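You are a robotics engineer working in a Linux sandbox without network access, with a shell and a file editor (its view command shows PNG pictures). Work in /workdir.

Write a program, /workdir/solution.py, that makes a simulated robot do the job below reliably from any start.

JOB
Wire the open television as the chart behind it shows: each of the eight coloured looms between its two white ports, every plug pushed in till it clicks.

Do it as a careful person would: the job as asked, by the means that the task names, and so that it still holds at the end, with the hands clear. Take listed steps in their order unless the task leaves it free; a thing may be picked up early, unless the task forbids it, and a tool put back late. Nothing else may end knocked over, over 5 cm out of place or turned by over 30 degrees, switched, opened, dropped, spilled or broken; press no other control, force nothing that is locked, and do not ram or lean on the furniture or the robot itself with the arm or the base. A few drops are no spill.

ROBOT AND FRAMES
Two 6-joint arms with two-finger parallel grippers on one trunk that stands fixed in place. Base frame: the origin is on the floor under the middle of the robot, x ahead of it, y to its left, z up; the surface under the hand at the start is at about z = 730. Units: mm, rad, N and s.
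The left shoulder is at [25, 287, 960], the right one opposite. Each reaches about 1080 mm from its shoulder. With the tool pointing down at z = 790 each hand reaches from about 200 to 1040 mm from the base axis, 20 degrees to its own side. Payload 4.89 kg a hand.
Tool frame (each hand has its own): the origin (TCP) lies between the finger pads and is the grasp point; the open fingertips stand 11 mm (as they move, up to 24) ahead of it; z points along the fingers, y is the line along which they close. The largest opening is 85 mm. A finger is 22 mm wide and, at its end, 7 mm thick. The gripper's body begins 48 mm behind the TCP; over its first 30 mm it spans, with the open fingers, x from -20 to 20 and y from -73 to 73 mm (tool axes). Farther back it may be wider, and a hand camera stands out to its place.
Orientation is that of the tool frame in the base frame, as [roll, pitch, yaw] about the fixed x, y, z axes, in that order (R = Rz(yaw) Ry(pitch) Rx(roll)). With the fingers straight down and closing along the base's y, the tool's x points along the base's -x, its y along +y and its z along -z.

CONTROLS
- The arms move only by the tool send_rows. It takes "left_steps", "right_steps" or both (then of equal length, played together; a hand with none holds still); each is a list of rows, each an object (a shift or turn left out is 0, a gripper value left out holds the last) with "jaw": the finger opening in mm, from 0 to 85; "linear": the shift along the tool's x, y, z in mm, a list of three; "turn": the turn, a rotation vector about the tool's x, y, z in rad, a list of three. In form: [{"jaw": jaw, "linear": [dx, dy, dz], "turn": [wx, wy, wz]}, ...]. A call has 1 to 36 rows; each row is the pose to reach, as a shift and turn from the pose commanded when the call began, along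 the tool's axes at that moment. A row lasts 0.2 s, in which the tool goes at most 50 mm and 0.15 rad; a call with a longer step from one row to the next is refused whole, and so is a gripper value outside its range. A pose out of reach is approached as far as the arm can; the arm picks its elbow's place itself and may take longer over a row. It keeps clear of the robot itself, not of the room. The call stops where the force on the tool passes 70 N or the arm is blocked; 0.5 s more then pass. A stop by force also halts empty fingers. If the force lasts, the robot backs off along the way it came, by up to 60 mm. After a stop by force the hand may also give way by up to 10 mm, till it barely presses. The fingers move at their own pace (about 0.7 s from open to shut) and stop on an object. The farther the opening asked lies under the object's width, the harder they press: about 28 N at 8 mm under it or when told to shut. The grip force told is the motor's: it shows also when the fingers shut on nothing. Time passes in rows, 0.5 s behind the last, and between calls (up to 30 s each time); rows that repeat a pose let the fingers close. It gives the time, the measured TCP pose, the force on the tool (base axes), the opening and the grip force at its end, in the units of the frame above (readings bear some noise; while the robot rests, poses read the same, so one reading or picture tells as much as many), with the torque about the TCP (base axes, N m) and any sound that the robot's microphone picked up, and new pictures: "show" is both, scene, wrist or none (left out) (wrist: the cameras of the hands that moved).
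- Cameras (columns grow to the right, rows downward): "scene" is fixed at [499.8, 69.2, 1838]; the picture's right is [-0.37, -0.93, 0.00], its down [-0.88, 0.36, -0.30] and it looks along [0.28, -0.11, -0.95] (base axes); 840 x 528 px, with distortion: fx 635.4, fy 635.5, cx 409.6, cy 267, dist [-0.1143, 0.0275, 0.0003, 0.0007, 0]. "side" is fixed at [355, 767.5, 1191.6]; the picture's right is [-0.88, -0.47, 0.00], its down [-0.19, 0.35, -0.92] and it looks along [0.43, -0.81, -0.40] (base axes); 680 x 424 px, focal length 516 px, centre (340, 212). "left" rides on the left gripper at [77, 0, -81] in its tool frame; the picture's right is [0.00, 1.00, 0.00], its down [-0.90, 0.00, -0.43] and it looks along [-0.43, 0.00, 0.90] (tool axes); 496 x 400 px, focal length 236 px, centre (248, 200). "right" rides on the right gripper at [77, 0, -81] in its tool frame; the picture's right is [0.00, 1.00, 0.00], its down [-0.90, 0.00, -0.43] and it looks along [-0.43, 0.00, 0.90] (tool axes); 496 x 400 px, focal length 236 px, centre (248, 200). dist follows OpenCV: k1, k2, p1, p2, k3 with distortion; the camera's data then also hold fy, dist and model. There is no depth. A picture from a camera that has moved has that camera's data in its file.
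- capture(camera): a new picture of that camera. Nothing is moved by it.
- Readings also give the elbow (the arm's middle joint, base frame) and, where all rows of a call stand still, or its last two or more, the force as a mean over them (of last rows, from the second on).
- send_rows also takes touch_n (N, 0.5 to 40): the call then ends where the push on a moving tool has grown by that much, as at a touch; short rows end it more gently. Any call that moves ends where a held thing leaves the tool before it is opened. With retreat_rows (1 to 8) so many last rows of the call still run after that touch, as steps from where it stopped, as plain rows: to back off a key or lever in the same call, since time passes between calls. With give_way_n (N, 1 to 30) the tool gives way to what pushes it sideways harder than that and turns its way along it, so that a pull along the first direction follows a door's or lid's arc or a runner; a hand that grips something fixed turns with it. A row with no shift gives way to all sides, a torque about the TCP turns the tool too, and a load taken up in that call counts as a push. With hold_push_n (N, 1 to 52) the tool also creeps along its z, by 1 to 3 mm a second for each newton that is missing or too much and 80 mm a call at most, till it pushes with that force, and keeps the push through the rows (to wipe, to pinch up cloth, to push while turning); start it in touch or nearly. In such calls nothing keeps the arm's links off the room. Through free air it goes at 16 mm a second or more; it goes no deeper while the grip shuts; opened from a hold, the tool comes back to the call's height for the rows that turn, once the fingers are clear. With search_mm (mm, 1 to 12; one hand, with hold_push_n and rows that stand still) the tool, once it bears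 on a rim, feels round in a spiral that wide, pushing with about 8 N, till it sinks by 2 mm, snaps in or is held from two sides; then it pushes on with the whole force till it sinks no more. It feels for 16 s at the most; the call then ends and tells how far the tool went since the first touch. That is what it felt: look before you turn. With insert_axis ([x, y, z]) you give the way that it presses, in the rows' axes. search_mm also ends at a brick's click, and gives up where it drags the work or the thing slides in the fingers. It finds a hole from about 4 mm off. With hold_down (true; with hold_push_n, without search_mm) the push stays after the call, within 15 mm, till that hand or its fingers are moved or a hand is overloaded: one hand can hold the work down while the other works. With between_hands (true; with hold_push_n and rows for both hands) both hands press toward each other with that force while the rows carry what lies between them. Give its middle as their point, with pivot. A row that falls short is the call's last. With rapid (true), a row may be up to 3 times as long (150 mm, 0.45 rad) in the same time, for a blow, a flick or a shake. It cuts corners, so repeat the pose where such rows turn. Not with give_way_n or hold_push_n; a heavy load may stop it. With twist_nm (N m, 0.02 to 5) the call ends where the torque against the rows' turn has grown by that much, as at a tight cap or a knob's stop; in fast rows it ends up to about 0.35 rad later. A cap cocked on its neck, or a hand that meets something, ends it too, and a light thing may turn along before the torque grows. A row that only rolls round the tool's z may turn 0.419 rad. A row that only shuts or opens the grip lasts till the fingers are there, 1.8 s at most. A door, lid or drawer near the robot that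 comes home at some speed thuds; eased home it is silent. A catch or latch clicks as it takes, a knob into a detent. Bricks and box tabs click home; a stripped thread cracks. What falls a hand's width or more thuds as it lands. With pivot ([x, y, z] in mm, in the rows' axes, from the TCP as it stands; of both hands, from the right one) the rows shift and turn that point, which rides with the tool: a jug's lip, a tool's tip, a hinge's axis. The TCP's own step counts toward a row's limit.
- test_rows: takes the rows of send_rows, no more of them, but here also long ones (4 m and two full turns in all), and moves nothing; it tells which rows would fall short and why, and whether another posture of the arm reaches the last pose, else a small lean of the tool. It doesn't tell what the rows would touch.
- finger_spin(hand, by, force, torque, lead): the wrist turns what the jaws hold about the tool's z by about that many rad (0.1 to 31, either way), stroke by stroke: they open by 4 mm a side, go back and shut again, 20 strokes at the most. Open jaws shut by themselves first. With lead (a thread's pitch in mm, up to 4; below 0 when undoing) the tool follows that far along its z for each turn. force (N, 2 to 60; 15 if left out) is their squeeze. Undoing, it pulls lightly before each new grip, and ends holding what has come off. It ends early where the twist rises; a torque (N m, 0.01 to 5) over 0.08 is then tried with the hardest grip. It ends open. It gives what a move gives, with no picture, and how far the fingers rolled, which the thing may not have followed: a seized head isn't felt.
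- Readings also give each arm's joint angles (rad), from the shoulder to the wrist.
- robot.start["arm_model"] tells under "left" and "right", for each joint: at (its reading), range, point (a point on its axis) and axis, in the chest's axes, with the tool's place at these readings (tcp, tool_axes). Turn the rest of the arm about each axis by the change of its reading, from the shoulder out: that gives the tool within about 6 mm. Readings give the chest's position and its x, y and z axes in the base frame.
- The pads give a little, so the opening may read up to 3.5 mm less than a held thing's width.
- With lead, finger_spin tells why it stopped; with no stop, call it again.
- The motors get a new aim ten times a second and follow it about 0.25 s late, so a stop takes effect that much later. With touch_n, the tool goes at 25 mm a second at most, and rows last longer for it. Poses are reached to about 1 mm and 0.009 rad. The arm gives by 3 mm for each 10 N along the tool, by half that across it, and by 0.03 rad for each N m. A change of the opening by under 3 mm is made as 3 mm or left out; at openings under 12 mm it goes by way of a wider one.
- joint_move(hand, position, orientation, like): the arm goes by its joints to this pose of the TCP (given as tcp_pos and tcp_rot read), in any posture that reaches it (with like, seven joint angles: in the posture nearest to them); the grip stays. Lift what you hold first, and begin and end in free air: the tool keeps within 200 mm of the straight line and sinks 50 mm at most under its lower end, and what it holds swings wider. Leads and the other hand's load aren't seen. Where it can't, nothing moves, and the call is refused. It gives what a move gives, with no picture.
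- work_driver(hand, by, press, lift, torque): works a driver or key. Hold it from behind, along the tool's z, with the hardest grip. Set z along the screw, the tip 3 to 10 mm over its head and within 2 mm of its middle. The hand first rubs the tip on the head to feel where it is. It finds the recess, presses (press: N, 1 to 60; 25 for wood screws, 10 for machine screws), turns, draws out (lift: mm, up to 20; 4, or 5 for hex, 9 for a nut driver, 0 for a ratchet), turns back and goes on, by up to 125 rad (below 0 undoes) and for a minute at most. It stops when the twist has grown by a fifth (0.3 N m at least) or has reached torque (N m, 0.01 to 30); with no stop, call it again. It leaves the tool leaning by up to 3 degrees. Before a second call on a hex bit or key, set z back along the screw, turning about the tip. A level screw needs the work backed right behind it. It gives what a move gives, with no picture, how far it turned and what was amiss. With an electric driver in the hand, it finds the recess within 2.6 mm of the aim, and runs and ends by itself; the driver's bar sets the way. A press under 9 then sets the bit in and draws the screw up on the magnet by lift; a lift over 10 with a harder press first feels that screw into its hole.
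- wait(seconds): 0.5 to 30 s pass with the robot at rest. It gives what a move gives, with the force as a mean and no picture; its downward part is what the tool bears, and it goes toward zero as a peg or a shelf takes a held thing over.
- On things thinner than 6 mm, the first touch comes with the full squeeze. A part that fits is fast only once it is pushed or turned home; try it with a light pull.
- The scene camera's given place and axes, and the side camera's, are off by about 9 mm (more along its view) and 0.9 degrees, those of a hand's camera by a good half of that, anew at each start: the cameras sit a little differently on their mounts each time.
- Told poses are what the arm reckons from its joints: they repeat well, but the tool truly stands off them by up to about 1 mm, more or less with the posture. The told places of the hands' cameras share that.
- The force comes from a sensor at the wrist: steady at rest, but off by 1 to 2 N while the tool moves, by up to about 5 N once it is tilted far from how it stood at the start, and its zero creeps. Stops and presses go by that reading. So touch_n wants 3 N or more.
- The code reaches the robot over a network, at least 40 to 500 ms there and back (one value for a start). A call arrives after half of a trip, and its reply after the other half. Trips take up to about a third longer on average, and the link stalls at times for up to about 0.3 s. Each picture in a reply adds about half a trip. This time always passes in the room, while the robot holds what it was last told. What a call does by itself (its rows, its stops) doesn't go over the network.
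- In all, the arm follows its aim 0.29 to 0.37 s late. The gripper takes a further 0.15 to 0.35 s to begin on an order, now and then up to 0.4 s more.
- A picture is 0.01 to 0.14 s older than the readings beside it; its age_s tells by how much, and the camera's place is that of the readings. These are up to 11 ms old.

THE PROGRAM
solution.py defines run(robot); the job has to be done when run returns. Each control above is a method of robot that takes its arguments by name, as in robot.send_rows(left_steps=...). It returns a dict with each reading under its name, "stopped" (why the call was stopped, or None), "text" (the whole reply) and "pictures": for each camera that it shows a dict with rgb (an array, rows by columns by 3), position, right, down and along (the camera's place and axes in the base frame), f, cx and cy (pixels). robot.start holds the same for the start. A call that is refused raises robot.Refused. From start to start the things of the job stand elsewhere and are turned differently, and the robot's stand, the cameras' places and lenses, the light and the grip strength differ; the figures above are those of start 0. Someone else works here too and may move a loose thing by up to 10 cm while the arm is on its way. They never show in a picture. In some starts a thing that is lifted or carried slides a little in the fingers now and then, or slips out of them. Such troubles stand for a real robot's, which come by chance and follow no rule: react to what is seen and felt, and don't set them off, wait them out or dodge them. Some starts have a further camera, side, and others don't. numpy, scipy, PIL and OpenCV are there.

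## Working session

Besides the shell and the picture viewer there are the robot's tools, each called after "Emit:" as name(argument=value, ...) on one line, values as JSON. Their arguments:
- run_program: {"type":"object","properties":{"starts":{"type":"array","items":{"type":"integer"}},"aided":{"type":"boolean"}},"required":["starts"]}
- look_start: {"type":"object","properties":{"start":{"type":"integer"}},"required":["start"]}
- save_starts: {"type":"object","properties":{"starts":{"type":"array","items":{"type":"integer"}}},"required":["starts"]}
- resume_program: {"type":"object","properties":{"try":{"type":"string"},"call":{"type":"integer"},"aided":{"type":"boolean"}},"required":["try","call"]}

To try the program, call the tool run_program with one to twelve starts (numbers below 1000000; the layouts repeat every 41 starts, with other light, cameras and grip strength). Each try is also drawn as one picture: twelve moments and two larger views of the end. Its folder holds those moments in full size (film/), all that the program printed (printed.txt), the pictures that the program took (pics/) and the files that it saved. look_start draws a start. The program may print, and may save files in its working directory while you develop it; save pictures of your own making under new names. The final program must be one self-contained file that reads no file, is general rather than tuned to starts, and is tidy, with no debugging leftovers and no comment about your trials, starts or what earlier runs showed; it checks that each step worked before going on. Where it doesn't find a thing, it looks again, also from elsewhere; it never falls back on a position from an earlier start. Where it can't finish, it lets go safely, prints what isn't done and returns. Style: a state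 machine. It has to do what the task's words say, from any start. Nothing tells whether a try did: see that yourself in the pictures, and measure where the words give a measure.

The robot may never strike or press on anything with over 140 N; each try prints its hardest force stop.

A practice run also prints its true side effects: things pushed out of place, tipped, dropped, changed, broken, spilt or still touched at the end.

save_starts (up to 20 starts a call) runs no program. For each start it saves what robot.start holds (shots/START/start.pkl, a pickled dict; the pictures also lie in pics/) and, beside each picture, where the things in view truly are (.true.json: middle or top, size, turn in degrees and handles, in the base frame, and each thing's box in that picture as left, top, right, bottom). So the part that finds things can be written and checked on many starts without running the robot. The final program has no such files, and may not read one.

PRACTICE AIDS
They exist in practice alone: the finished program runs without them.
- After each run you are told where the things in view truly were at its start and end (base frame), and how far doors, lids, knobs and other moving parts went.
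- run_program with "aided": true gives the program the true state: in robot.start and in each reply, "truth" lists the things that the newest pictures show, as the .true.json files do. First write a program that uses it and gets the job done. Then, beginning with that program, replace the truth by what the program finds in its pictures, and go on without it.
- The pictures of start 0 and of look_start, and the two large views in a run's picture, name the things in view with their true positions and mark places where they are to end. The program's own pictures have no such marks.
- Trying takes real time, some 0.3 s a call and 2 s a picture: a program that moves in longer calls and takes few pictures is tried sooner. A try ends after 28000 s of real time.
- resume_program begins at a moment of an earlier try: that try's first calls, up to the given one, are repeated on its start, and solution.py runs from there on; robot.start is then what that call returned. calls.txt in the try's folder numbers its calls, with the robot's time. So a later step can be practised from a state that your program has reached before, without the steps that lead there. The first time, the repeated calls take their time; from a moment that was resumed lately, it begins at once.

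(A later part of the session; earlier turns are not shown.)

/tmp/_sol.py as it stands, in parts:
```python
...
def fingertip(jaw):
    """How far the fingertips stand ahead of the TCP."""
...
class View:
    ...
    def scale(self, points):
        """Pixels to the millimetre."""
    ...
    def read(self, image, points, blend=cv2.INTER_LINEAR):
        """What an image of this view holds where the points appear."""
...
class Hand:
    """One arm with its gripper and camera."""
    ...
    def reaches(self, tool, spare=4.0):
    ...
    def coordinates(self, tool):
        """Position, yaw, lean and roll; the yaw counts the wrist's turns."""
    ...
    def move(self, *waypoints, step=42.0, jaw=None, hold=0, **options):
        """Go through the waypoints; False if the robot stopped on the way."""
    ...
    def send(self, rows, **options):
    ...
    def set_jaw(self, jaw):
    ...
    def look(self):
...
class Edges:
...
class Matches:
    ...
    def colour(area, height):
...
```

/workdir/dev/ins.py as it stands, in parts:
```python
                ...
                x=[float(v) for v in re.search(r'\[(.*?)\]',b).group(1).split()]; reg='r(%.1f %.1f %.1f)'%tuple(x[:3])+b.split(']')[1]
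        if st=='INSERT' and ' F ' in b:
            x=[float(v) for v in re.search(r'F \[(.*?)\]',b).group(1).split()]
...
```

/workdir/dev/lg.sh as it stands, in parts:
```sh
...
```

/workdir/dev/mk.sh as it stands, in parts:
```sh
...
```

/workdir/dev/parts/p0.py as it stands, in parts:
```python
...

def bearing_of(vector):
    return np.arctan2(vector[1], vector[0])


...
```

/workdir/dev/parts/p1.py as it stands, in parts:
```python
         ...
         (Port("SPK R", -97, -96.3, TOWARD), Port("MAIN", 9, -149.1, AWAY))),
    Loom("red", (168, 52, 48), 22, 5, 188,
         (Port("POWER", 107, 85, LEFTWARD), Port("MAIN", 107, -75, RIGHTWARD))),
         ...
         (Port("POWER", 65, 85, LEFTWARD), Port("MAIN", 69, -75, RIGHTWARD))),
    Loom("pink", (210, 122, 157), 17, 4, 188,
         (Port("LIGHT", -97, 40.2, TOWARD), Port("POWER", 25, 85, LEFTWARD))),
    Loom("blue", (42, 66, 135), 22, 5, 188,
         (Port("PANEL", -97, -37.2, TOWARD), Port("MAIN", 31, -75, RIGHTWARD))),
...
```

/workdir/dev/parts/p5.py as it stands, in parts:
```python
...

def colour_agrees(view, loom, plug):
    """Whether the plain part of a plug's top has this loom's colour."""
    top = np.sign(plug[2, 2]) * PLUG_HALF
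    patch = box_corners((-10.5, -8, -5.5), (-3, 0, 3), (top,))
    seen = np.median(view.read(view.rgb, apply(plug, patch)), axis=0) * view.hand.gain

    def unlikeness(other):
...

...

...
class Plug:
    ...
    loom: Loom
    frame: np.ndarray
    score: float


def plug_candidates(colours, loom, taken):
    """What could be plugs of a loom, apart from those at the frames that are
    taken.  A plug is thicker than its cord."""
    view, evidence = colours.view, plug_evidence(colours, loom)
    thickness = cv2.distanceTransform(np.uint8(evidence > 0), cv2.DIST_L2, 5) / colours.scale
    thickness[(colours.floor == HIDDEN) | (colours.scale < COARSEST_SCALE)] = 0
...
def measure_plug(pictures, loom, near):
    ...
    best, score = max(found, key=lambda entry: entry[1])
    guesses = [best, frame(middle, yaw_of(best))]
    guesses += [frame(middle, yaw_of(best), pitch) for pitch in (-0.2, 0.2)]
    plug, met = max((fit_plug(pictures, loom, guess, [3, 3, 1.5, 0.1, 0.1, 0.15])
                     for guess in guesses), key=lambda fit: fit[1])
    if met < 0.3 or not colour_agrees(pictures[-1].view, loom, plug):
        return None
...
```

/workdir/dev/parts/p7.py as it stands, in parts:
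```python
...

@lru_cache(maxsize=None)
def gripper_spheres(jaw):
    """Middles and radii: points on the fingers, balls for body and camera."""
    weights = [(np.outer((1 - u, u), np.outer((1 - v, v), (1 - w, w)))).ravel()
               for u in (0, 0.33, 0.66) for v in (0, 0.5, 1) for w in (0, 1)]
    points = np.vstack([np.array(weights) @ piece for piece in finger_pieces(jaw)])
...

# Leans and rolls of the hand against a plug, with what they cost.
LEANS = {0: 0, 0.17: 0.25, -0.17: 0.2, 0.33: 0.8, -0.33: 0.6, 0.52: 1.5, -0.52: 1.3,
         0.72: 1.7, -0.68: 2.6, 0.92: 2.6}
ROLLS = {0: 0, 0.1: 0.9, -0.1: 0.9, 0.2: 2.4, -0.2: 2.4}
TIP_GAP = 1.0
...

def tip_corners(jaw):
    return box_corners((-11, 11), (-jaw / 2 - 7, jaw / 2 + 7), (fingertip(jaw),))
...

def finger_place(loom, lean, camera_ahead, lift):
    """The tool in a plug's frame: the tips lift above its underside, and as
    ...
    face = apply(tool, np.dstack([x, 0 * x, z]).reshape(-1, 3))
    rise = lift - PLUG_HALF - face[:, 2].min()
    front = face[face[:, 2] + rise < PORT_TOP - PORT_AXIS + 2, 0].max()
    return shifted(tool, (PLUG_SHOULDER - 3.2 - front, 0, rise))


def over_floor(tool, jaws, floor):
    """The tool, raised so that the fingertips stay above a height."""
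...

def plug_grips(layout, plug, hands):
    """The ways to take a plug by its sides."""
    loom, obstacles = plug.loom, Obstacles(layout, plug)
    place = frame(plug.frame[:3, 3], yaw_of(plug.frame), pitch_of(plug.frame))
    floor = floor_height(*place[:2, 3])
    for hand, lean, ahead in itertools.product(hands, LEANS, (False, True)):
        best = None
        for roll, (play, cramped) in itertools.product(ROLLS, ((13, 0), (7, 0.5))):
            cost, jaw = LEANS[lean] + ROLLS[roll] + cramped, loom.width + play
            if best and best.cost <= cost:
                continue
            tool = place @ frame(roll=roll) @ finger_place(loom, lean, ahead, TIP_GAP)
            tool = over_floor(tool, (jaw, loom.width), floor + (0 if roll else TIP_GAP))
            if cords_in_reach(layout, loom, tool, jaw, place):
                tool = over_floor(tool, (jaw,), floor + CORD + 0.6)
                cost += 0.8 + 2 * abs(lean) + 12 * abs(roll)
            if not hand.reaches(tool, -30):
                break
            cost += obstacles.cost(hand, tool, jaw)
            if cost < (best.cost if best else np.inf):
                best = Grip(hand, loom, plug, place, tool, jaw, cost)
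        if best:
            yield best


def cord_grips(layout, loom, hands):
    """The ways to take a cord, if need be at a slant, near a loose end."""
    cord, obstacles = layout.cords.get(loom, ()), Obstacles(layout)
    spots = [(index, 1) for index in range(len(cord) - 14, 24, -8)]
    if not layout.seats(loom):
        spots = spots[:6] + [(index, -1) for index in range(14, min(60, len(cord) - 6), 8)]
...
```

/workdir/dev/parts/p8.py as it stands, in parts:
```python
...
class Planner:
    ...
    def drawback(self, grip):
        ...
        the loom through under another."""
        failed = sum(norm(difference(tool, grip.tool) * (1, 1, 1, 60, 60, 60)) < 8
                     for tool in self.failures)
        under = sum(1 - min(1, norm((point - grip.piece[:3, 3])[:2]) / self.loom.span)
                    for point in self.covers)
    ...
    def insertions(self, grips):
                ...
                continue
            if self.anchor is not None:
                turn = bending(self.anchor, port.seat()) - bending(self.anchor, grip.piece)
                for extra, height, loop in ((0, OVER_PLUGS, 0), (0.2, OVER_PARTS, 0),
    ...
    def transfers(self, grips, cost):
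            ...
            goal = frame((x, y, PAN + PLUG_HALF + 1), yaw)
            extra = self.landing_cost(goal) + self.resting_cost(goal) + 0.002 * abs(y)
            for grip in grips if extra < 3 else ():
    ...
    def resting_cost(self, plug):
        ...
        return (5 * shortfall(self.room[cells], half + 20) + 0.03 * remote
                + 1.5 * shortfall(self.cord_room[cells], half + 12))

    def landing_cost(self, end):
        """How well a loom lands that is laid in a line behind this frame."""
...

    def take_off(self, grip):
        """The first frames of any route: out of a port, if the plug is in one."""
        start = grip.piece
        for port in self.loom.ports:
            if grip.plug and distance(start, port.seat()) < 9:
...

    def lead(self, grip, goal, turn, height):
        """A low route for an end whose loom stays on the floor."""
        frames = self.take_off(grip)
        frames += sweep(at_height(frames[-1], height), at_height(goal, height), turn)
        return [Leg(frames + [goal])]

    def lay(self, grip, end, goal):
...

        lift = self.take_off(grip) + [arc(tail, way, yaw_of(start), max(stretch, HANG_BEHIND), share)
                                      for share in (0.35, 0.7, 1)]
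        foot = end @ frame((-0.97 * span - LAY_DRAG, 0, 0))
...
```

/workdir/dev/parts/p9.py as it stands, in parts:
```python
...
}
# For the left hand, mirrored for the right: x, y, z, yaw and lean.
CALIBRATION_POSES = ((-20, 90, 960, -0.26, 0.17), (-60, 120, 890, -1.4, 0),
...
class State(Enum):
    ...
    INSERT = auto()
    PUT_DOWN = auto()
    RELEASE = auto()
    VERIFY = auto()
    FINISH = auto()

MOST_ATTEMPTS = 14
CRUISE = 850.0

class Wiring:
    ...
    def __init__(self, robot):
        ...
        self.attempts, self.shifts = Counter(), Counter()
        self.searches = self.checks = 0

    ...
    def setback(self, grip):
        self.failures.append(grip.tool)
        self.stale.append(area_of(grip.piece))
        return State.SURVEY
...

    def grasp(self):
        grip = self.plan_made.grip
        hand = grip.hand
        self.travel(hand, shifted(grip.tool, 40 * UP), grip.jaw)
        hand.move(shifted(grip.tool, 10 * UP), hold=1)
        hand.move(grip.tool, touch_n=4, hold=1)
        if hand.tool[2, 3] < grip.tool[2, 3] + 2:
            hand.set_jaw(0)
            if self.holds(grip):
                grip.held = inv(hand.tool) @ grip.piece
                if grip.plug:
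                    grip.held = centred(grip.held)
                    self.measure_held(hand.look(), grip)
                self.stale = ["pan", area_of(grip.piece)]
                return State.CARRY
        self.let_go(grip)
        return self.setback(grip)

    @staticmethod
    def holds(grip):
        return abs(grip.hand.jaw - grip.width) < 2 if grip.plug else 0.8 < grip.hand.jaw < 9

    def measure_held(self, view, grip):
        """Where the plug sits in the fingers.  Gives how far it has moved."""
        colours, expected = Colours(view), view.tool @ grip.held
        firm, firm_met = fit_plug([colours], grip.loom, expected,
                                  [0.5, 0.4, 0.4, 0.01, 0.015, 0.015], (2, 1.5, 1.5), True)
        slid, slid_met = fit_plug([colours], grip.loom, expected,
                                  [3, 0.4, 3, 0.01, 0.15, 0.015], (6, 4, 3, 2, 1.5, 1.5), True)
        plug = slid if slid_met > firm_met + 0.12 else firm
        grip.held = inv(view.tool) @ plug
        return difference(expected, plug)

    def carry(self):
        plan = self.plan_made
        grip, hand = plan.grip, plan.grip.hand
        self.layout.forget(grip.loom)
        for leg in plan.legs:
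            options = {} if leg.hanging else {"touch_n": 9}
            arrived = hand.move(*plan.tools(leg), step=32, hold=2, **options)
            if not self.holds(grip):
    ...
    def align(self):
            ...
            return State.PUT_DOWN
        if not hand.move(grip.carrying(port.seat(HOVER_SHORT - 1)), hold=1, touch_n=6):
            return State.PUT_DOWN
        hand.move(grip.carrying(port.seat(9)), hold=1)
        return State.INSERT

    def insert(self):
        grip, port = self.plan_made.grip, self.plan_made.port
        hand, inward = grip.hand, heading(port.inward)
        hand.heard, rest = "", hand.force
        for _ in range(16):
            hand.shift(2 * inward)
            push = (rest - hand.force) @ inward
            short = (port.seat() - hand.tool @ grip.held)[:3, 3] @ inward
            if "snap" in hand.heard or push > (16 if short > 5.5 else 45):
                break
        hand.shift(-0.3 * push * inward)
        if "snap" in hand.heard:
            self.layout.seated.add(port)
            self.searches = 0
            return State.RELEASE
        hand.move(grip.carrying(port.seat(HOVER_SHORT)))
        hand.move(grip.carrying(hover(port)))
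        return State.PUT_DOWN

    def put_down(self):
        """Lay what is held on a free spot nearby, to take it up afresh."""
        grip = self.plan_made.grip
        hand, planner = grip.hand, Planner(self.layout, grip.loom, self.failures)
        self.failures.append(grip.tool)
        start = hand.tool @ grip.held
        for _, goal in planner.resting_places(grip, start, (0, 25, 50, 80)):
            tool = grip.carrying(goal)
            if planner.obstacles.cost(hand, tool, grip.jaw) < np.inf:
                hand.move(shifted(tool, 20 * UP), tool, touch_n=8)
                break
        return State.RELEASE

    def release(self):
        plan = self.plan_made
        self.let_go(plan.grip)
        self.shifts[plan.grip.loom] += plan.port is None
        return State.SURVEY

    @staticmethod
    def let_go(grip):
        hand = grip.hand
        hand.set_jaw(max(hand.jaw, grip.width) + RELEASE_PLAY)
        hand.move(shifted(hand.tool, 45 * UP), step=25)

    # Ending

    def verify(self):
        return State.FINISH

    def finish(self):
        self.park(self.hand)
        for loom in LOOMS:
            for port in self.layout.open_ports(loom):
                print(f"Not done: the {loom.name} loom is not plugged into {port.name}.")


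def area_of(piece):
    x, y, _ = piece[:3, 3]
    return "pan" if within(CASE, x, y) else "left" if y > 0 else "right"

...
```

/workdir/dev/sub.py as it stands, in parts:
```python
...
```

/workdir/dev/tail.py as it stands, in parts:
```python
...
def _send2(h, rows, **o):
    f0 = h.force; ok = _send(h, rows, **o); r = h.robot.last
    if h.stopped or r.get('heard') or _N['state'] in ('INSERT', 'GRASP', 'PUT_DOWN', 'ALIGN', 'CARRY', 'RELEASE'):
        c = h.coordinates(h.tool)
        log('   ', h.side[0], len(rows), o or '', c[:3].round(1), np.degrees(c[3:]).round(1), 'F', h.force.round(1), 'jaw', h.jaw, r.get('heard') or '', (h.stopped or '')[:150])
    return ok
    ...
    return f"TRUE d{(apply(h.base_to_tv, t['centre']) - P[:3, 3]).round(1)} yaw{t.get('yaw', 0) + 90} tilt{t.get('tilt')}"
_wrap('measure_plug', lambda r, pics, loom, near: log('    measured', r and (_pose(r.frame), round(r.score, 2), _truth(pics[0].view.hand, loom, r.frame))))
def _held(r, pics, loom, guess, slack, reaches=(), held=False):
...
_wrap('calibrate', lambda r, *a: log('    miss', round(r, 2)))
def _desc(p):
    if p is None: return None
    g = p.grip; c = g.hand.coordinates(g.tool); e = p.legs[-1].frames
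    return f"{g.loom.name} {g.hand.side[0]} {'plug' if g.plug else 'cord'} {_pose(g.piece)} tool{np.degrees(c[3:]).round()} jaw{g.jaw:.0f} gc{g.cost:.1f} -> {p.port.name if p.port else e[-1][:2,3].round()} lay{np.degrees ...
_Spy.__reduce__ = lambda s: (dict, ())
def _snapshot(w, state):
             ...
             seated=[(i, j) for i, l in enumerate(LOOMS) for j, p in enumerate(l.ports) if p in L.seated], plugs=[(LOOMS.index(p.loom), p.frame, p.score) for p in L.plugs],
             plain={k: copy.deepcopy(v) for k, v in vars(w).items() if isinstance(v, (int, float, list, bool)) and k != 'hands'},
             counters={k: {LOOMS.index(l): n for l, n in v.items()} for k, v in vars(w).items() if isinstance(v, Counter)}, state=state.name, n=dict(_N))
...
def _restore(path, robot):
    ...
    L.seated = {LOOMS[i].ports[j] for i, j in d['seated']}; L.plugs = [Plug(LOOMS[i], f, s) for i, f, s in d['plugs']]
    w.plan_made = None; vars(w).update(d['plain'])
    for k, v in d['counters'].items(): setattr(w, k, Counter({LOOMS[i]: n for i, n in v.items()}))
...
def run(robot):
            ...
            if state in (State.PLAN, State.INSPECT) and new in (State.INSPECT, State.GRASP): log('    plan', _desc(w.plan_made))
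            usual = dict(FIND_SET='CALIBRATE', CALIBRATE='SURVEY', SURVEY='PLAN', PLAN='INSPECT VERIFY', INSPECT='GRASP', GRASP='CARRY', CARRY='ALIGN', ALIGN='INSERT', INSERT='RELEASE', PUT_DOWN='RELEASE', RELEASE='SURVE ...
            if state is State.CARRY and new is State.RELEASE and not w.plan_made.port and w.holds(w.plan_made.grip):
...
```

View /workdir/v/vs.png

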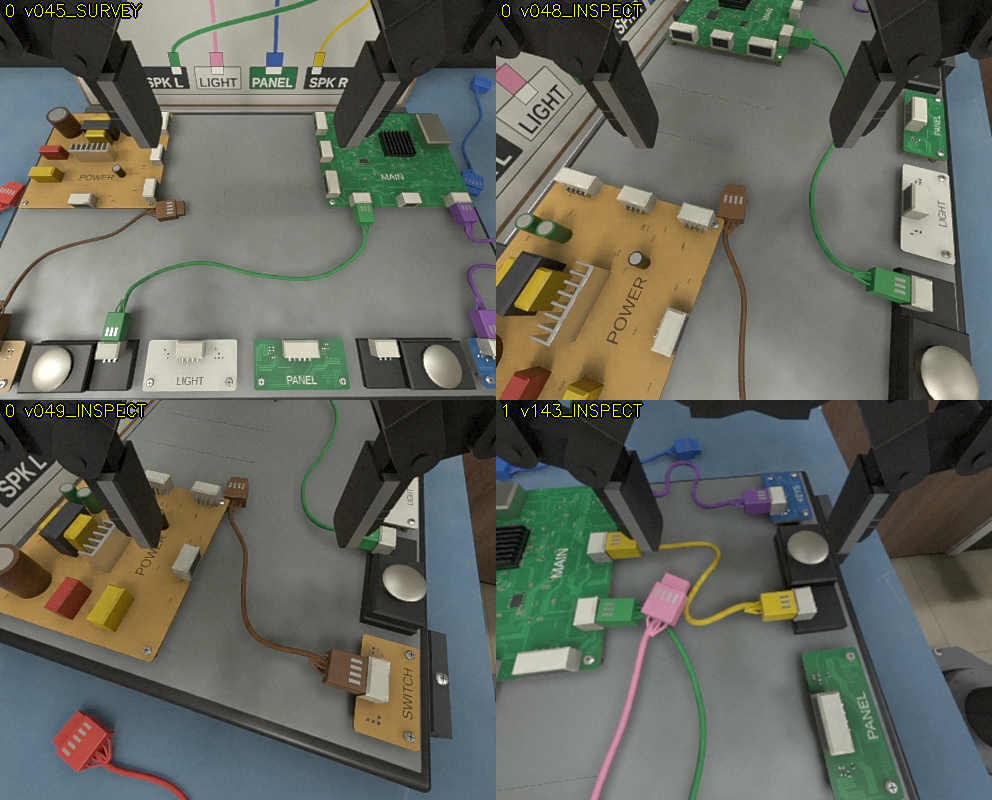

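```bash
cd /workdir/dev; cp -r parts parts_v1; python - <<'E'
from sub import *
# order: pink before red
s=open('parts/p1.py').read()
pink='''    Loom("pink", (210, 122, 157), 17, 4, 188,
         (Port("LIGHT", -97, 40.2, TOWARD), Port("POWER", 25, 85, LEFTWARD))),
'''
s=s.replace(pink,'').replace('    Loom("red"',pink+'    Loom("red"'); open('parts/p1.py','w').write(s)
sub('p0.py','''def bearing_of(vector):''','''def roll_of(transform):
    """The roll of a thing that is the same upside down."""
    return wrap(2 * np.arctan2(transform[2, 1], transform[2, 2])) / 2


def bearing_of(vector):''')

# ---- perception
between('p5.py','def colour_agrees','    seen = np.median','''def colour_agrees(view, loom, plug):
    """Whether the plain part of a plug's top has this loom's colour."""
    patch = box_corners((-10.5, -8, -5.5), (-3, 0, 3), (np.sign(plug[2, 2]) * PLUG_HALF,))
    if abs(roll_of(plug)) > np.pi / 4:
        patch = box_corners((-9, -4, 1), (np.sign(plug[2, 1]) * loom.width / 2,), (-2, 0, 2))
''')
sub('p5.py','''    guesses = [best, frame(middle, yaw_of(best))]
    guesses += [frame(middle, yaw_of(best), pitch) for pitch in (-0.2, 0.2)]
    plug, met = max((fit_plug(pictures, loom, guess, [3, 3, 1.5, 0.1, 0.1, 0.15])
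                     for guess in guesses), key=lambda fit: fit[1])
''','''
    def fit(guess):
        return fit_plug(pictures, loom, guess, [3, 3, 1.5, 0.15, 0.1, 0.15])

    fits = [fit(best)] + [fit(frame(middle, yaw_of(best), pitch)) for pitch in (0, -0.2, 0.2)]
    if max(met for _, met in fits) < 0.75:
        for tilts in itertools.product((-0.3, 0, 0.3), (-0.6, -0.2, 0, 0.2, 0.6),
                                       (0, -0.45, 0.45, -1.1, 1.1, np.pi / 2)):
            plug, met = fit(frame(middle, yaw_of(best) + tilts[0], *tilts[1:]))
            fits.append((plug, met - 0.03))
    plug, met = max(fits, key=lambda entry: entry[1])
''')

# ---- grips
between('p7.py','def finger_place','def over_floor','''def finger_place(loom, lean, camera_ahead):
    """The tool in a plug's frame: the tips a little below its underside, and
    as far forward as leaves the port free."""
    tool = leaning(0, lean, 0, camera_ahead)
    tip = fingertip(loom.width)
    x, z = np.mgrid[-11:11.1:1.0, tip - 30:tip + 0.1:1.0]
    face = apply(tool, np.dstack([x, 0 * x, z]).reshape(-1, 3))
    rise = -PLUG_HALF - face[:, 2].min()
    front = face[face[:, 2] + rise < PORT_TOP - PORT_AXIS + 2, 0].max()
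    return shifted(tool, (PLUG_SHOULDER - 3.2 - front, 0, rise - 8 * abs(np.sin(lean))))


def bite(plug, tool):
    """The share of a plug's sides that the pads cover, on the poorer side."""
    half = plug.loom.width / 2
    sides = np.stack(np.meshgrid(np.arange(PLUG_REAR + 1, PLUG_SHOULDER, 2), (-half, half),
                                 np.arange(0.5 - PLUG_HALF, PLUG_HALF), indexing="ij"), -1)
    x, _, z = np.moveaxis(apply(inv(tool) @ plug.frame, sides), -1, 0)
    return ((np.abs(x) < 11) & (z < fingertip(2 * half))).mean(axis=(0, 2)).min()


''')
between('p7.py','def plug_grips','def cord_grips','''def plug_grips(layout, plug, hands):
    """The ways to take a plug by its sides, or by its faces if it is tipped."""
    loom, obstacles = plug.loom, Obstacles(layout, plug)
    place = frame(plug.frame[:3, 3], yaw_of(plug.frame), pitch_of(plug.frame))
    floor, tilt = floor_height(*place[:2, 3]), roll_of(plug.frame)
    for hand, lean, ahead in itertools.product(hands, LEANS, (False, True)):
        best = None
        for roll, (play, cramped) in itertools.product(ROLLS, ((13, 0), (7, 0.5))):
            cost, jaw = LEANS[lean] + ROLLS[roll] + cramped, loom.width + play
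            if not plug.tipped:
                cost += 12 * max(0.0, abs(tilt - roll) - 0.15)
            if best and best.cost <= cost:
                continue
            tool = place @ frame(roll=roll) @ finger_place(loom, lean, ahead)
            tool = over_floor(tool, (jaw, loom.width), floor + (0 if roll else TIP_GAP))
            if cords_in_reach(layout, loom, tool, jaw, place):
                tool = over_floor(tool, (jaw,), floor + CORD + 0.6)
                cost += 0.4
            if not hand.reaches(tool, -30):
                break
            if not plug.tipped:
                cost += 4 * max(0.0, 0.5 - bite(plug, tool)) + 30 * max(0.0, 0.25 - bite(plug, tool))
            cost += obstacles.cost(hand, tool, jaw)
            if cost < (best.cost if best else np.inf):
                best = Grip(hand, loom, plug, place, tool, jaw, cost)
        if best:
            yield best


''')
sub('p5.py','''    frame: np.ndarray
    score: float

''','''    frame: np.ndarray
    score: float

    @property
    def tipped(self):
        """Whether upright fingers would stand it on its side."""
        return abs(roll_of(self.frame)) > np.arctan2(2 * PLUG_HALF, self.loom.width) + 0.1

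''')
sub('p7.py','''def tip_corners(jaw):''','''def along_pads(tool):
    """The steepest way up that runs along the pads."""
    way = UP - tool[2, 1] * tool[:3, 1]
    return way / norm(way)


def tip_corners(jaw):''')

# ---- planner
sub('p8.py','''        failed = sum(norm(difference(tool, grip.tool) * (1, 1, 1, 60, 60, 60)) < 8
                     for tool in self.failures)
''','''        failed = sum(0.6 + (norm(difference(old.tool, grip.tool) * (1, 1, 1, 60, 60, 60)) < 8)
                     for old in self.failures
                     if old.loom is grip.loom and distance(old.piece, grip.piece) < 15)
''')
between('p8.py','    def landing_cost','    def take_off','''    def landing_cost(self, end, length, twist=0.0):
        """How well a loom lands that is laid in a line behind this frame, if
        its far plug comes to rest that far behind, turned by the twist."""
        def behind(length):
            return end @ frame((-length, 0, 0))

        touch = behind(0.97 * self.loom.span + LAY_DRAG)
        if not within(PAN_AREA, *touch[:2, 3], -5):
            return np.inf
        line = self.layout.cells([behind(way)[:3, 3] for way in np.arange(30, length, 8)])
        near_plug = self.layout.cells([behind(length - way)[:3, 3] for way in (25, 35, 45)])
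        return (max(self.resting_cost(behind(length + error) @ frame(yaw=np.pi + twist))
                    for error in (-6, 6))
                + 5 * shortfall(self.room[self.layout.cells(touch[:3, 3])], 20)
                + 1.5 * shortfall(self.room[line], 8)
                + 0.8 * shortfall(self.cord_room[near_plug], 6))

    def lays_for(self, port):
        """The best frames at which to end laying a loom toward a port.  The
        turn into the port bends the cord, which draws the far plug nearer."""
        if port not in self.lays:
            options, span = [], self.loom.span
            for turn, short, beyond in itertools.product(
                    np.arange(-1.75, 1.76, 0.07), (24, 36, 48), (0, 25)):
                end = frame(port.seat(short)[:3, 3] + 22 * UP, port.inward + turn)
                end = end @ frame((beyond, 0, 0))
                x, y, _ = apply(inv(end), port.seat()[:3, 3])
                chord = span * (1 - 0.075 * turn ** 2)
                length = min(np.sqrt(chord ** 2 - y ** 2) - x, span)
                cost = 0.25 * abs(turn) + 0.008 * (short - 24) + 0.02 * beyond
                options.append((cost + self.landing_cost(end, length, 0.25 * turn), end))
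            self.lays[port] = sorted(options, key=lambda option: option[0])[:8]
        return self.lays[port]

''')
sub('p8.py','extra = self.landing_cost(goal) + self.resting_cost(goal) + 0.002 * abs(y)','''extra = (self.landing_cost(goal, 0.97 * self.loom.span)
                     + self.resting_cost(goal) + 0.002 * abs(y))''')
sub('p8.py','+ 1.5 * shortfall(self.cord_room[cells], half + 12))','+ 2.5 * shortfall(self.cord_room[cells], half + 12))')

# ---- machine
sub('p9.py','''    PUT_DOWN = auto()
''','''    PUT_DOWN = auto()
    TURN_OVER = auto()
''')
sub('p9.py','''        self.failures.append(grip.tool)
        self.stale.append''','''        self.failures.append(grip)
        self.stale.append''')
between('p9.py','    def grasp(self):','    def carry(self):','''    def grasp(self):
        grip = self.plan_made.grip
        hand, up = grip.hand, along_pads(grip.tool)
        self.travel(hand, shifted(grip.tool, 40 * up), grip.jaw)
        hand.move(shifted(grip.tool, 10 * up), hold=1, touch_n=6)
        hand.move(grip.tool, touch_n=4, hold=1)
        if hand.tool[2, 3] < grip.tool[2, 3] + 2:
            hand.set_jaw(0)
            grip.held = inv(hand.tool) @ grip.piece
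            self.stale, self.pushes = ["pan", area_of(grip.piece)], 0
            if grip.plug:
                grip.held = centred(grip.held)
                if abs(hand.jaw - 2 * PLUG_HALF) < 1.6:
                    return State.TURN_OVER
            if self.holds(grip):
                if grip.plug:
                    self.measure_held(hand.look(), grip)
                return State.CARRY
        self.let_go(grip)
        return self.setback(grip)

    @staticmethod
    def holds(grip):
        jaw = grip.hand.jaw
        return -0.9 < jaw - grip.width < 2 if grip.plug else 0.8 < jaw < 7

    @staticmethod
    def measure_held(view, grip):
        """Find where the plug sits in the fingers.  One picture tells little
        about depth, so small changes along the line of sight are ignored."""
        colours, expected = Colours(view), view.tool @ grip.held
        firm, firm_met = fit_plug([colours], grip.loom, expected,
                                  [0.5, 0.4, 0.4, 0.01, 0.015, 0.015], (2, 1.5, 1.5), True)
        slid, slid_met = fit_plug([colours], grip.loom, expected,
                                  [3, 0.4, 3, 0.05, 0.15, 0.015], (6, 4, 3, 2, 1.5, 1.5), True)
        plug = slid if slid_met > firm_met + 0.12 else firm
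        sight = (expected - view.camera)[:3, 3]
        sight /= norm(sight)
        depth = np.clip((plug - expected)[:3, 3] @ sight, -3, 3)
        grip.held = inv(view.tool) @ shifted(plug, -depth * sight)

''')
between('p9.py','        if not hand.move(grip.carrying(port.seat(HOVER_SHORT - 1))','    def release(self)','''        if not hand.move(grip.carrying(port.seat(HOVER_SHORT - 1)), hold=1, touch_n=6):
            return State.PUT_DOWN
        hand.move(grip.carrying(port.seat(8.5)), hold=1)
        return State.INSERT

    def insert(self):
        """Feel for the mouth and push, harder each time, till it clicks."""
        grip, port = self.plan_made.grip, self.plan_made.port
        hand, inward = grip.hand, heading(port.inward)
        hand.heard = ""
        if self.holds(grip):
            hand.send([{}] * 3, hold_push_n=PUSHES[self.pushes], search_mm=4,
                      insert_axis=(inward @ hand.tool[:3, :3]).tolist())
        if "snap" in hand.heard:
            self.layout.seated.add(port)
            self.searches = 0
            return State.RELEASE
        self.pushes += 1
        hand.move(grip.carrying(port.seat(HOVER_SHORT)), step=6)
        hand.move(grip.carrying(hover(port)), hold=1)
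        if self.holds(grip) and self.pushes < len(PUSHES):
            return State.ALIGN
        return State.PUT_DOWN

    def put_down(self):
        """Lay what is held on a free spot nearby, to take it up afresh."""
        self.failures.append(self.plan_made.grip)
        if self.plan_made.grip.hand.jaw > 0.8:
            self.lower((0,))
        return State.RELEASE

    def turn_over(self):
        """A plug that is held by its faces is let go nearly flat."""
        self.turns += 1
        self.lower((-1) ** self.turns * np.array([0.95, -0.95, 0]))
        return State.RELEASE

    def lower(self, rolls):
        """Bring what is held to the floor, with the first roll that has room."""
        grip = self.plan_made.grip
        hand, planner = grip.hand, Planner(self.layout, grip.loom, self.failures)
        self.layout.forget(grip.loom)
        jaw, start = hand.jaw + RELEASE_PLAY, hand.tool @ grip.held
        places = planner.resting_places(grip, start, (0, 25, 50, 80))[:40]
        for roll, (_, goal) in itertools.product(rolls, places):
            tool = over_floor(grip.carrying(goal @ frame(roll=roll)), (jaw,),
                              floor_height(*goal[:2, 3]) + TIP_GAP)
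            way = [shifted(end, (max(start[2, 3] + 10, goal[2, 3] + 25) - piece[2, 3]) * UP)
                   for end, piece in ((hand.tool, start), (tool, goal))]
            if hand.reaches(tool) and planner.obstacles.passes(hand, [*way, tool], jaw):
                hand.move(*way, tool, touch_n=8)
                return

''')
sub('p9.py','''        hand.set_jaw(max(hand.jaw, grip.width) + RELEASE_PLAY)
        hand.move(shifted(hand.tool, 45 * UP), step=25)
''','''        hand.set_jaw(max(hand.jaw, CORD) + RELEASE_PLAY if hand.jaw < grip.jaw - 3 else hand.jaw)
        hand.move(shifted(hand.tool, 45 * along_pads(hand.tool)), step=25)
''')
sub('p9.py','''        self.shifts[plan.grip.loom] += plan.port is None
        return State.SURVEY
''','''        self.shifts[plan.grip.loom] += plan.port is None
        return State.VERIFY if "pop" in plan.grip.hand.heard else State.SURVEY
''')
sub('p9.py','''    def verify(self):
        return State.FINISH
''','''    def verify(self):
        """See that every plug which has clicked still sits in its port."""
        pictures = [Colours(self.look_from(*lookout)) for lookout in PORT_LOOKOUTS]
        for hand in self.hands:
            hand.heard = ""
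        loosened = [port for loom in LOOMS for port in loom.ports
                    if port in self.layout.seated and not sits_home(pictures, loom, port)]
        self.layout.seated -= set(loosened)
        self.checks += bool(loosened)
        self.stale.append("pan")
        work_left = self.ranking() and self.searches < 4 and self.checks < 8
        return State.SURVEY if work_left else State.FINISH
''')
sub('p9.py','''MOST_ATTEMPTS = 14
''','''MOST_ATTEMPTS = 20
PUSHES = (20, 24, 32)
''')
sub('p9.py','self.searches = self.checks = 0','self.searches = self.checks = self.pushes = self.turns = 0')
sub('p9.py','''# For the left hand, mirrored''','''PORT_LOOKOUTS = ((-35, -150, 850, AWAY), (-35, -50, 850, AWAY), (70, 5, 850, AWAY),
                 (-35, 50, 850, AWAY), (-35, 150, 850, AWAY))
# For the left hand, mirrored''')
open('parts/p5.py','a').write('''
def sits_home(pictures, loom, port):
    """Whether the pictures show a plug of the loom fully in this port."""
    seat = port.seat()
    return True

''')
E
python - <<'E'
s=open('/workdir/dev/tail.py').read()
s=s.replace("PUT_DOWN='RELEASE',","PUT_DOWN='RELEASE', TURN_OVER='RELEASE',").replace("'CARRY', 'RELEASE'):","'CARRY', 'RELEASE', 'TURN_OVER'):")
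s=s.replace("""plain={k: copy.deepcopy(v) for k, v in vars(w).items() if isinstance(v, (int, float, list, bool)) and k != 'hands'},""","""plain={k: copy.deepcopy(v) for k, v in vars(w).items() if isinstance(v, (int, float, list, bool)) and k not in ('hands', 'failures')},
             failures=[(LOOMS.index(g.loom), g.piece, g.tool) for g in w.failures],""")
s=s.replace("""    w.plan_made = None; vars(w).update(d['plain'])""","""    w.plan_made = None; vars(w).update(d['plain']); w.failures = [Grip(None, LOOMS[i], None, p, t, 0, 0) for i, p, t in d.get('failures', [])]""")
s=s.replace("log('   ', h.side[0], len(rows), o or '',","log('   ', h.side[0], len(rows), ' '.join(f'{k[:5]}{v}' for k, v in o.items() if k != 'insert_axis'),")
s=s.replace("(h.stopped or '')[:150])","(h.stopped or '').split('): ')[-1][:50], *[l[-22:] for l in r['text'].split('\\n') if 'first touch' in l])")
s=s.replace("round(r.score, 2)","float(round(r.score, 2))")
open('/workdir/dev/tail.py','w').write(s)
E
cat > t19.py <<'E'
from lib import *
H,view=session(11,2); ims=[]
for a,b,near in ((47,48,(-18.2,-35.1,73)),(53,54,(-12.4,-37.3,71)),(61,62,(-5.9,-152.3,-44)),(64,65,(-1.7,-167.7,27)),(73,74,(-1.5,-167.5,27)),(30,29,(218.4,-287.4,-12))):
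    pics=[Colours(view(n)) for n in (a,b)]; t=time.time()
    p=measure_plug(pics,LM['purple'],frame((near[0],near[1],765),np.radians(near[2])))
    print(a,p and (p.frame[:3,3],rpy(p.frame),p.score,p.tipped),time.time()-t)
    for c in pics: ims.append(crop(c.view,LM['purple'],p.frame if p else frame((near[0],near[1],765),np.radians(near[2])),250))
save('vs',grid(ims,6))
E
python t19.py; ./lg.sh 11 2 186 216 | grep ' [lr] '
```

```text
47 (array([-19.402, -34.674, 768.695]), array([ 72.734,   2.183, -44.775]), np.float64(1.6245324408489723), np.True_) 2.5323867797851562
53 (array([-13.3  , -37.108, 769.171]), array([ 71.313,   3.422, -45.839]), np.float64(1.6678004298876465), np.True_) 2.6973378658294678
61 None 2.5750365257263184
64 (array([  -4.653, -158.889,  772.848]), array([ 3.357, 35.807, 80.308]), np.float64(1.055601471452152), np.True_) 2.7478561401367188
73 (array([  -3.313, -160.764,  771.689]), array([-11.148,  35.358,  64.286]), np.float64(1.437988763204435), np.True_) 2.631646156311035
30 (array([ 218.303, -286.415,  735.107]), array([-14.484,   0.49 ,   2.926]), np.float64(1.5328439714460809), np.False_) 2.666046142578125
[186 338s] r 2 {'touch_n': 4} [-22.3 -42. 790.] [70.1 -1.8 -0.3] F [-0.1 -0.1 0.] jaw 25.2 
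[187 340s] r 4 [-22.2 -42.1 790.9] [70.1 -1.7 -0.3] F [-0.7 0.2 2.3] jaw 10.4 
[188 342s] r 4 [-22.2 -42. 789.9] [70.1 -1.7 -0.3] F [0. 0. -0.3] jaw 20.0 
[189 343s] r 2 [-22.7 -42. 834.2] [70.1 -1.7 -0.3] F [0. -0.2 -0.3] jaw 20.0 
[191 346s] view 49 r [0. 0. 891.]
[191 346s] plan purple r plug [-14.9 -36.3 765.][72.7 -0. 0.] tool[73. 0. 0.] jaw26 gc0.0 -> MAIN lay73 c0.0
[193 349s] view 50 r [4. 26. 836.]
[195 351s] view 51 r [-24. -62. 826.]
[195 351s] plan purple r plug [-15.8 -36. 769.9][70.7 2.8 -0.] tool[71. -13. 0.] jaw26 gc0.2 -> MAIN lay71 c0.2
[196 354s] r 3 [-17.5 -41.3 830.8] [70.7 -12.8 0.2] F [0.5 -0.6 -0.9] jaw 26.0 
[197 355s] r 2 [-17.9 -40.7 802.5] [70.7 -12.6 -0.2] F [0.3 -0.4 -0.6] jaw 26.0 
[198 356s] r 2 {'touch_n': 4} [-17.9 -40.9 791.2] [70.7 -12.1 0.1] F [0. -0.5 -0.3] jaw 26.0 
[199 358s] r 4 [-17.6 -40.9 792.1] [70.7 -12.2 0.1] F [0.1 -0.3 2.1] jaw 9.9 
[200 360s] r 4 [-17.8 -41. 791.2] [70.7 -12.2 0.1] F [0.6 -0.3 -0.5] jaw 20.0 
[201 361s] r 2 [-17.8 -40.9 836.5] [70.7 -12.1 0.] F [0.2 -0.5 -0.6] jaw 20.0 
[203 364s] view 52 r [0. 0. 890.]
[203 364s] plan purple r plug [-12.4 -37.3 765.][70.8 -0. 0.] tool[71. 0. 0.] jaw26 gc0.0 -> MAIN lay71 c0.0
[205 368s] view 53 r [8. 25. 835.]
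[207 370s] view 54 r [-22. -64. 826.]
[207 370s] plan purple r plug [-13.5 -36.8 769.9][68.9 0.7 -0.] tool[69. 9. 0.] jaw26 gc0.2 -> MAIN lay69 c0.2
[208 373s] r 3 [-18.2 -47.7 831.1] [69.3 9.1 -0.2] F [-0.3 -0.2 0.3] jaw 25.5 
[209 374s] r 2 [-17.8 -48.6 801.5] [68.7 8.9 0.2] F [-0.4 0.3 0.8] jaw 25.5 
[210 375s] r 2 {'touch_n': 4} [-17.6 -48.6 791.5] [68.7 8.9 0.2] F [0.1 -0.1 0.9] jaw 25.5 
[211 377s] r 4 [-18. -48.4 792.6] [69.1 9.1 -0.1] F [-0.7 -0.4 3.1] jaw 10.9 
[212 377s] view 55 r [-18. -48. 793.]
[213 384s] r 15 {'touch_n': 9} [-21.6 -180.5 814.7] [6.7 9.8 -0.] F [-0.3 -0.2 -0.2] jaw 0.0 stopped in row 12 (right hand): the held thing left the tool; the commanded pose is now the measured one
[214 386s] r 4 [-21.4 -180.5 814.9] [6.7 9.8 -0.1] F [-0.1 -0.2 0.] jaw 20.8 
[215 388s] r 2 [-21.9 -180.3 860.4] [6.7 9.8 -0.1] F [-0.2 -0.5 0.1] jaw 20.8 
```

View /workdir/v/vs.png

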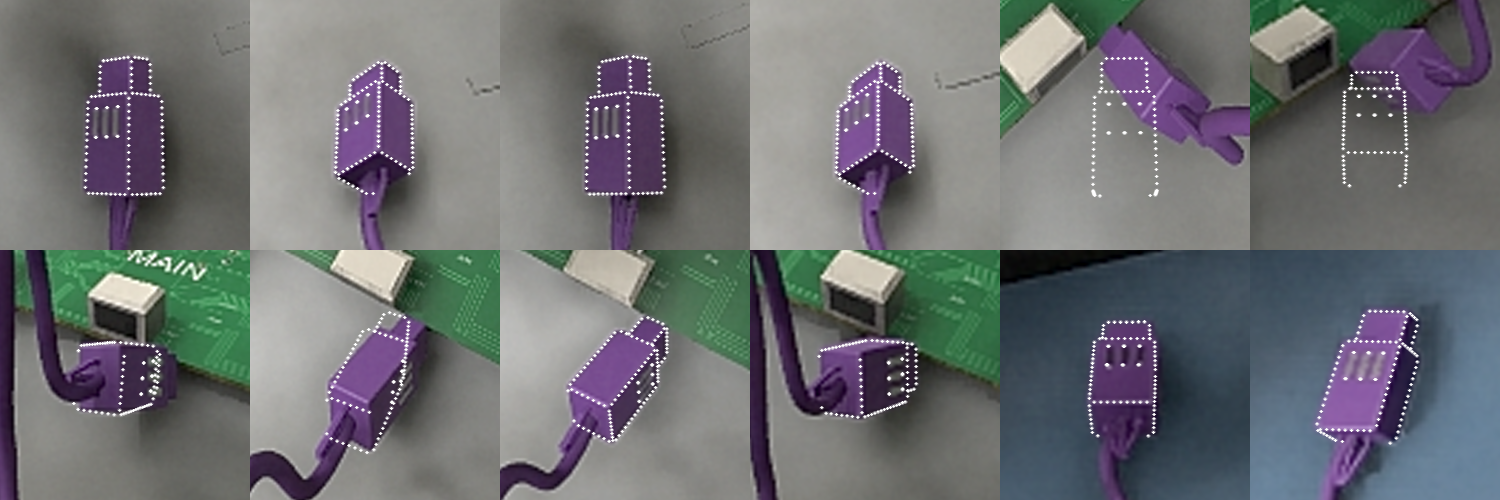

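```bash
cd /workdir/dev; python - <<'E'
from sub import *
sub('p5.py','''
    @property
    def tipped(self):
        """Whether upright fingers would stand it on its side."""
        return abs(roll_of(self.frame)) > np.arctan2(2 * PLUG_HALF, self.loom.width) + 0.1
''','')
sub('p5.py','met - 0.03','met - 0.1')
between('p5.py','def sits_home',None,'''def stands_out(pictures, loom, port):
    """How far a plug stands out of its port; infinite if it is not there."""
    seat, results = port.seat(), []
    for colours in pictures:
        if in_sight(colours.view, loom, seat, 0) and colours.view.scale(seat[:3, 3]) > 1.05:
            plug, met = fit_plug([colours], loom, seat, [3, 0.4, 0.2, 0.02, 0.02, 0.05],
                                 (6, 4, 2, 1.5))
            there = met > 0.2 and colour_agrees(colours.view, loom, plug)
            results.append(-difference(seat, plug)[0] if there else np.inf)
    return min(results, default=0.0)


''')
sub('p9.py','''        loosened = [port for loom in LOOMS for port in loom.ports
                    if port in self.layout.seated and not sits_home(pictures, loom, port)]''','''        loosened = [port for loom in LOOMS for port in loom.ports
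                    if port in self.layout.seated and stands_out(pictures, loom, port) > 1.3]''')
sub('p7.py','''# Leans and rolls of the hand against a plug, with what they cost.''','''# Leans of the hand against a plug, with what they cost, and its rolls.''')
sub('p7.py','ROLLS = {0: 0, 0.1: 0.9, -0.1: 0.9, 0.2: 2.4, -0.2: 2.4}','ROLLS = (0, 0.1, -0.1, 0.2, -0.2, 0.35, -0.35, 0.5, -0.5, 0.65, -0.65, 0.8, -0.8)\nFACES_COST = 5.0')
between('p7.py','    floor, tilt = floor_height','            cost += obstacles.cost(hand, tool, jaw)\n            if cost < (best','''    floor, tilt = floor_height(*place[:2, 3]), roll_of(plug.frame)
    rolls = [(roll, 3 * abs(roll) + 12 * max(0.0, abs(tilt - roll) - 0.1), True)
             for roll in ROLLS if abs(tilt - roll) < 0.4]
    if abs(tilt) > 0.6:
        rolls.append((0, FACES_COST, False))
    for hand, lean, ahead in itertools.product(hands, LEANS, (False, True)):
        best = None
        for (roll, cost, by_sides), play in itertools.product(rolls, (13, 7)):
            cost, jaw = cost + LEANS[lean] + 0.08 * (13 - play), loom.width + play
            if best and best.cost <= cost:
                continue
            tool = place @ frame(roll=roll) @ finger_place(loom, lean, ahead)
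            tool = over_floor(tool, (jaw, loom.width), floor + (0 if roll else TIP_GAP))
            if cords_in_reach(layout, loom, tool, jaw, place):
                tool = over_floor(tool, (jaw,), floor + CORD + 0.6)
                cost += 0.4
            if not hand.reaches(tool, -30):
                break
            if by_sides:
                cost += np.interp(bite(plug, tool), (0, 0.25, 0.5), (9, 1, 0))
''')
between('p8.py','''        """The first frames of any route''','    def lead(','''        return [shifted(grip.piece, 12 * UP)]

''')
s=open('parts/p8.py').read()
s=s.replace('''    def take_off(self, grip):
        return [shifted(grip.piece, 12 * UP)]

''','').replace('''        frames = self.take_off(grip)
        frames += sweep(at_height(frames[-1], height), at_height(goal, height), turn)
        return [Leg(frames + [goal])]''','''        across = sweep(at_height(grip.piece, height), at_height(goal, height), turn)
        return [Leg([shifted(grip.piece, 12 * UP), *across, goal])]''').replace('''        lift = self.take_off(grip) + [arc(tail, way, yaw_of(start), max(stretch, HANG_BEHIND), share)
                                      for share in (0.35, 0.7, 1)]''','''        lift = [shifted(start, 12 * UP)]
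        lift += [arc(tail, way, yaw_of(start), max(stretch, HANG_BEHIND), share)
                 for share in (0.35, 0.7, 1)]''').replace('''            if self.anchor is not None:
                turn = bending(''','''            if norm(difference(port.seat(2), grip.piece)[:3] / (4.5, 2, 2)) < 1:
                yield cost - 2, grip, port, list
            elif self.anchor is not None:
                turn = bending(''')
open('parts/p8.py','w').write(s)
sub('p9.py','''                    self.measure_held(hand.look(), grip)
                return State.CARRY''','''                    self.measure_held(hand.look(), grip)
                return State.CARRY if self.plan_made.legs else State.INSERT''')
sub('p9.py','''        hand.heard = ""
        if self.holds(grip):''','''        clicks = hand.heard.count("snap")
        if self.holds(grip):''')
sub('p9.py','''        if "snap" in hand.heard:
            self.layout.seated.add(port)''','''        if hand.heard.count("snap") > clicks:
            self.layout.forget(grip.loom)
            self.layout.seated.add(port)''')
sub('p9.py','''        self.turns += 1
        self.lower((-1) ** self.turns * np.array([0.95, -0.95, 0]))''','''        way = -np.copysign(0.95, roll_of(self.plan_made.grip.plug.frame))
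        self.failures.append(self.plan_made.grip)
        self.lower((way, -way, 0))''')
sub('p9.py','self.pushes = self.turns = 0','self.pushes = 0')
s=open('tail.py').read()
s=s.replace("def _desc(p):\n    if p is None: return None\n    g = p.grip; c = g.hand.coordinates(g.tool); e = p.legs[-1].frames","_wrap('stands_out', lambda r, pics, loom, port: log('    out', loom.name, port.name, round(r, 2)))\ndef _desc(p):\n    if p is None: return None\n    g = p.grip; c = g.hand.coordinates(g.tool); e = p.legs[-1].frames if p.legs else [g.piece] * 2")
s=s.replace("jaw{g.jaw:.0f} gc","jaw{g.jaw:.0f} b{bite(g.plug, g.tool) if g.plug else 0:.2f} gc")
open('tail.py','w').write(s)
E
cat > replan.py <<'E'
# replan.py run start snapshot-call : offline plan from a snapshot
from lib import *
import zlib
def snap(run,st,call):
    f=glob.glob(f'/workdir/runs/{run:03d}_start{st}/s{call:04d}_*.pk')[-1]
    d=pickle.loads(zlib.decompress(open(f,'rb').read())); w=Wiring.__new__(Wiring); w.hands=[]
    for v in d['hands']:
        h=Hand.__new__(Hand); vars(h).update(v); w.hands.append(h)
    w.hand=w.hands[d['hand']]; L=w.layout=Layout(); L.labels=d['labels'].astype(int)
    L.seated={LOOMS[i].ports[j] for i,j in d['seated']}; L.plugs=[Plug(LOOMS[i],f,s) for i,f,s in d['plugs']]
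    w.plan_made=None; vars(w).update(d['plain']); w.failures=[Grip(None,LOOMS[i],None,p,t,0,0) for i,p,t in d.get('failures',[])]
    for k,v in d['counters'].items(): setattr(w,k,Counter({LOOMS[i]:n for i,n in v.items()}))
    L.trace_cords(); return w
def pose(T): return f'{T[:3,3].round(1)}{rpy(T).round(0)}'
def desc(p):
    if p is None: return None
    g=p.grip; c=g.hand.coordinates(g.tool); e=p.legs[-1].frames if p.legs else [g.piece]*2
    return f"{g.loom.name} {g.hand.side[0]} {'plug' if g.plug else 'cord'} {pose(g.piece)} tool{np.degrees(c[3:]).round()} jaw{g.jaw:.0f} b{bite(g.plug,g.tool) if g.plug else 0:.2f} gc{g.cost:.1f} -> {p.port.name if p.port else e[-1][:2,3].round()} lay{np.degrees(yaw_of(e[1])):.0f} c{p.cost:.1f}"
if __name__=='__main__':
    w=snap(*map(int,sys.argv[1:4])); save('vs',showmap(w.layout,2))
    for l in w.ranking():
        t=time.time(); print(desc(w.plan_for(l,w.hands)),'%.1fs'%(time.time()-t))
E
ls ../runs/011_start0/*PLAN.pk | head -8 | xargs -n1 basename | tr '\n' ' '; python replan.py 11 0 37;python replan.py 11 0 151
```

```text
s0037_PLAN.pk s0067_PLAN.pk s0092_PLAN.pk s0122_PLAN.pk s0147_PLAN.pk s0178_PLAN.pk s0191_PLAN.pk s0216_PLAN.pk green l plug [-46.5 338.7 735. ][-168.    0.    0.] tool[12.  0.  0.] jaw26 b0.70 gc0.0 -> SPK L lay100 c0.3 0.4s
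purple r plug [  21.9 -321.8  735. ][-150.   -0.    0.] tool[30. -0.  0.] jaw26 b0.70 gc0.0 -> KEYS lay-112 c0.3 0.4s
brown l plug [-39.  452.1 735. ][-170.    0.    0.] tool[10.  0.  0.] jaw30 b0.70 gc0.0 -> SWITCH lay112 c0.3 0.3s
yellow r plug [  32.2 -367.3  735. ][163.  -0.   0.] tool[-17.  -0.   0.] jaw26 b0.70 gc0.0 -> SPK R lay-156 c0.1 0.3s
pink l plug [-141.2  308.1  735. ][166.  -0.   0.] tool[-14.  -0.   0.] jaw30 b0.70 gc0.0 -> POWER lay70 c0.1 0.4s
red r plug [-157.9 -373.3  735. ][152.  -0.   0.] tool[152. -10.   0.] jaw35 b0.61 gc0.2 -> MAIN lay-42 c0.4 0.7s
orange l plug [ 59.5 410.5 735. ][ 8. -0.  0.] tool[8. 0. 0.] jaw30 b0.70 gc0.0 -> POWER lay54 c0.2 0.4s
blue r plug [ 218.5 -340.1  735. ][-27.  -0.   0.] tool[-27.  10.  -0.] jaw35 b0.52 gc1.3 -> MAIN lay-66 c1.4 0.5sTraceback (most recent call last):
  File "/workdir/dev/replan.py", line 20, in <module>
    w=snap(*map(int,sys.argv[1:4])); save('vs',showmap(w.layout,2))
  File "/workdir/dev/replan.py", line 5, in snap
    f=glob.glob(f'/workdir/runs/{run:03d}_start{st}/s{call:04d}_*.pk')[-1]
      ~~~~~~~~~~~~~~~~~~~~~~~~~~~~~~~~~~~~~~~~~~~~~~~~~~~~~~~~~~~~~~~~^^^^
IndexError: list index out of range
```

```bash
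cd /workdir/dev; python - <<'E'
from sub import *
between('p7.py','def finger_place','    tool = leaning(0','''@lru_cache(maxsize=None)
def finger_place(loom, lean, camera_ahead, lift):
    """The tool in a plug's frame: the tips lift above its underside, and as
    far forward as leaves the port free."""
''')
sub('p7.py','rise = -PLUG_HALF - face','rise = lift - PLUG_HALF - face')
sub('p7.py','0, rise - 8 * abs(np.sin(lean))))','0, rise))')
between('p7.py','            tool = place @ frame(roll=roll) @ finger_place','            if not hand.reaches(tool, -30)','''            rolled, lift = place @ frame(roll=roll), -round(8 * abs(lean))
            deep = rolled @ finger_place(loom, lean, ahead, lift)
            tool = over_floor(deep, (jaw, loom.width), floor + (0 if roll else TIP_GAP))
            if cords_in_reach(layout, loom, tool, jaw, place):
                tool = over_floor(tool, (jaw,), floor + CORD + 0.6)
                cost += 0.4
            lift = round(lift + (tool - deep)[2, 3], 1)
            if lift > 12:
                continue
            tool = rolled @ finger_place(loom, lean, ahead, lift)
''')
E
python replan.py 11 0 147; cd ..; sed -i "s/if st=='INSERT' and ' F ' in b:/if st=='INSERT' and 'hold_' in b: F.append(b.split(' F ')[1][:70])\n        if 0:/" dev/ins.py; dev/mk.sh "STOP = lambda w, state: _N['t']>2000"
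```

```text
brown l plug [-38.9 451.9 735. ][-170.    0.    0.] tool[10.  0.  0.] jaw30 b0.70 gc0.0 -> SWITCH lay112 c0.3 0.3s
yellow r plug [  32.6 -367.7  735. ][164.  -0.   0.] tool[-16.  -0.   0.] jaw26 b0.70 gc0.0 -> SPK R lay-156 c0.1 0.3s
pink l plug [-141.4  308.2  735. ][166.  -0.   0.] tool[-14.  -0.   0.] jaw30 b0.70 gc0.0 -> LIGHT lay164 c0.6 0.4s
red r plug [-157.2 -373.7  735. ][152.  -0.   0.] tool[152. -10.   0.] jaw35 b0.62 gc0.2 -> MAIN lay-42 c0.4 0.4s
orange r plug [-127.1  383.6  735. ][-172.   -0.    0.] tool[187. -10.  -6.] jaw30 b0.49 gc0.5 -> MAIN lay-54 c0.9 0.3s
blue r plug [ 218.  -339.6  735. ][-28.  -0.   0.] tool[-28.  10.   0.] jaw35 b0.52 gc0.2 -> MAIN lay-66 c0.4 0.4s
```

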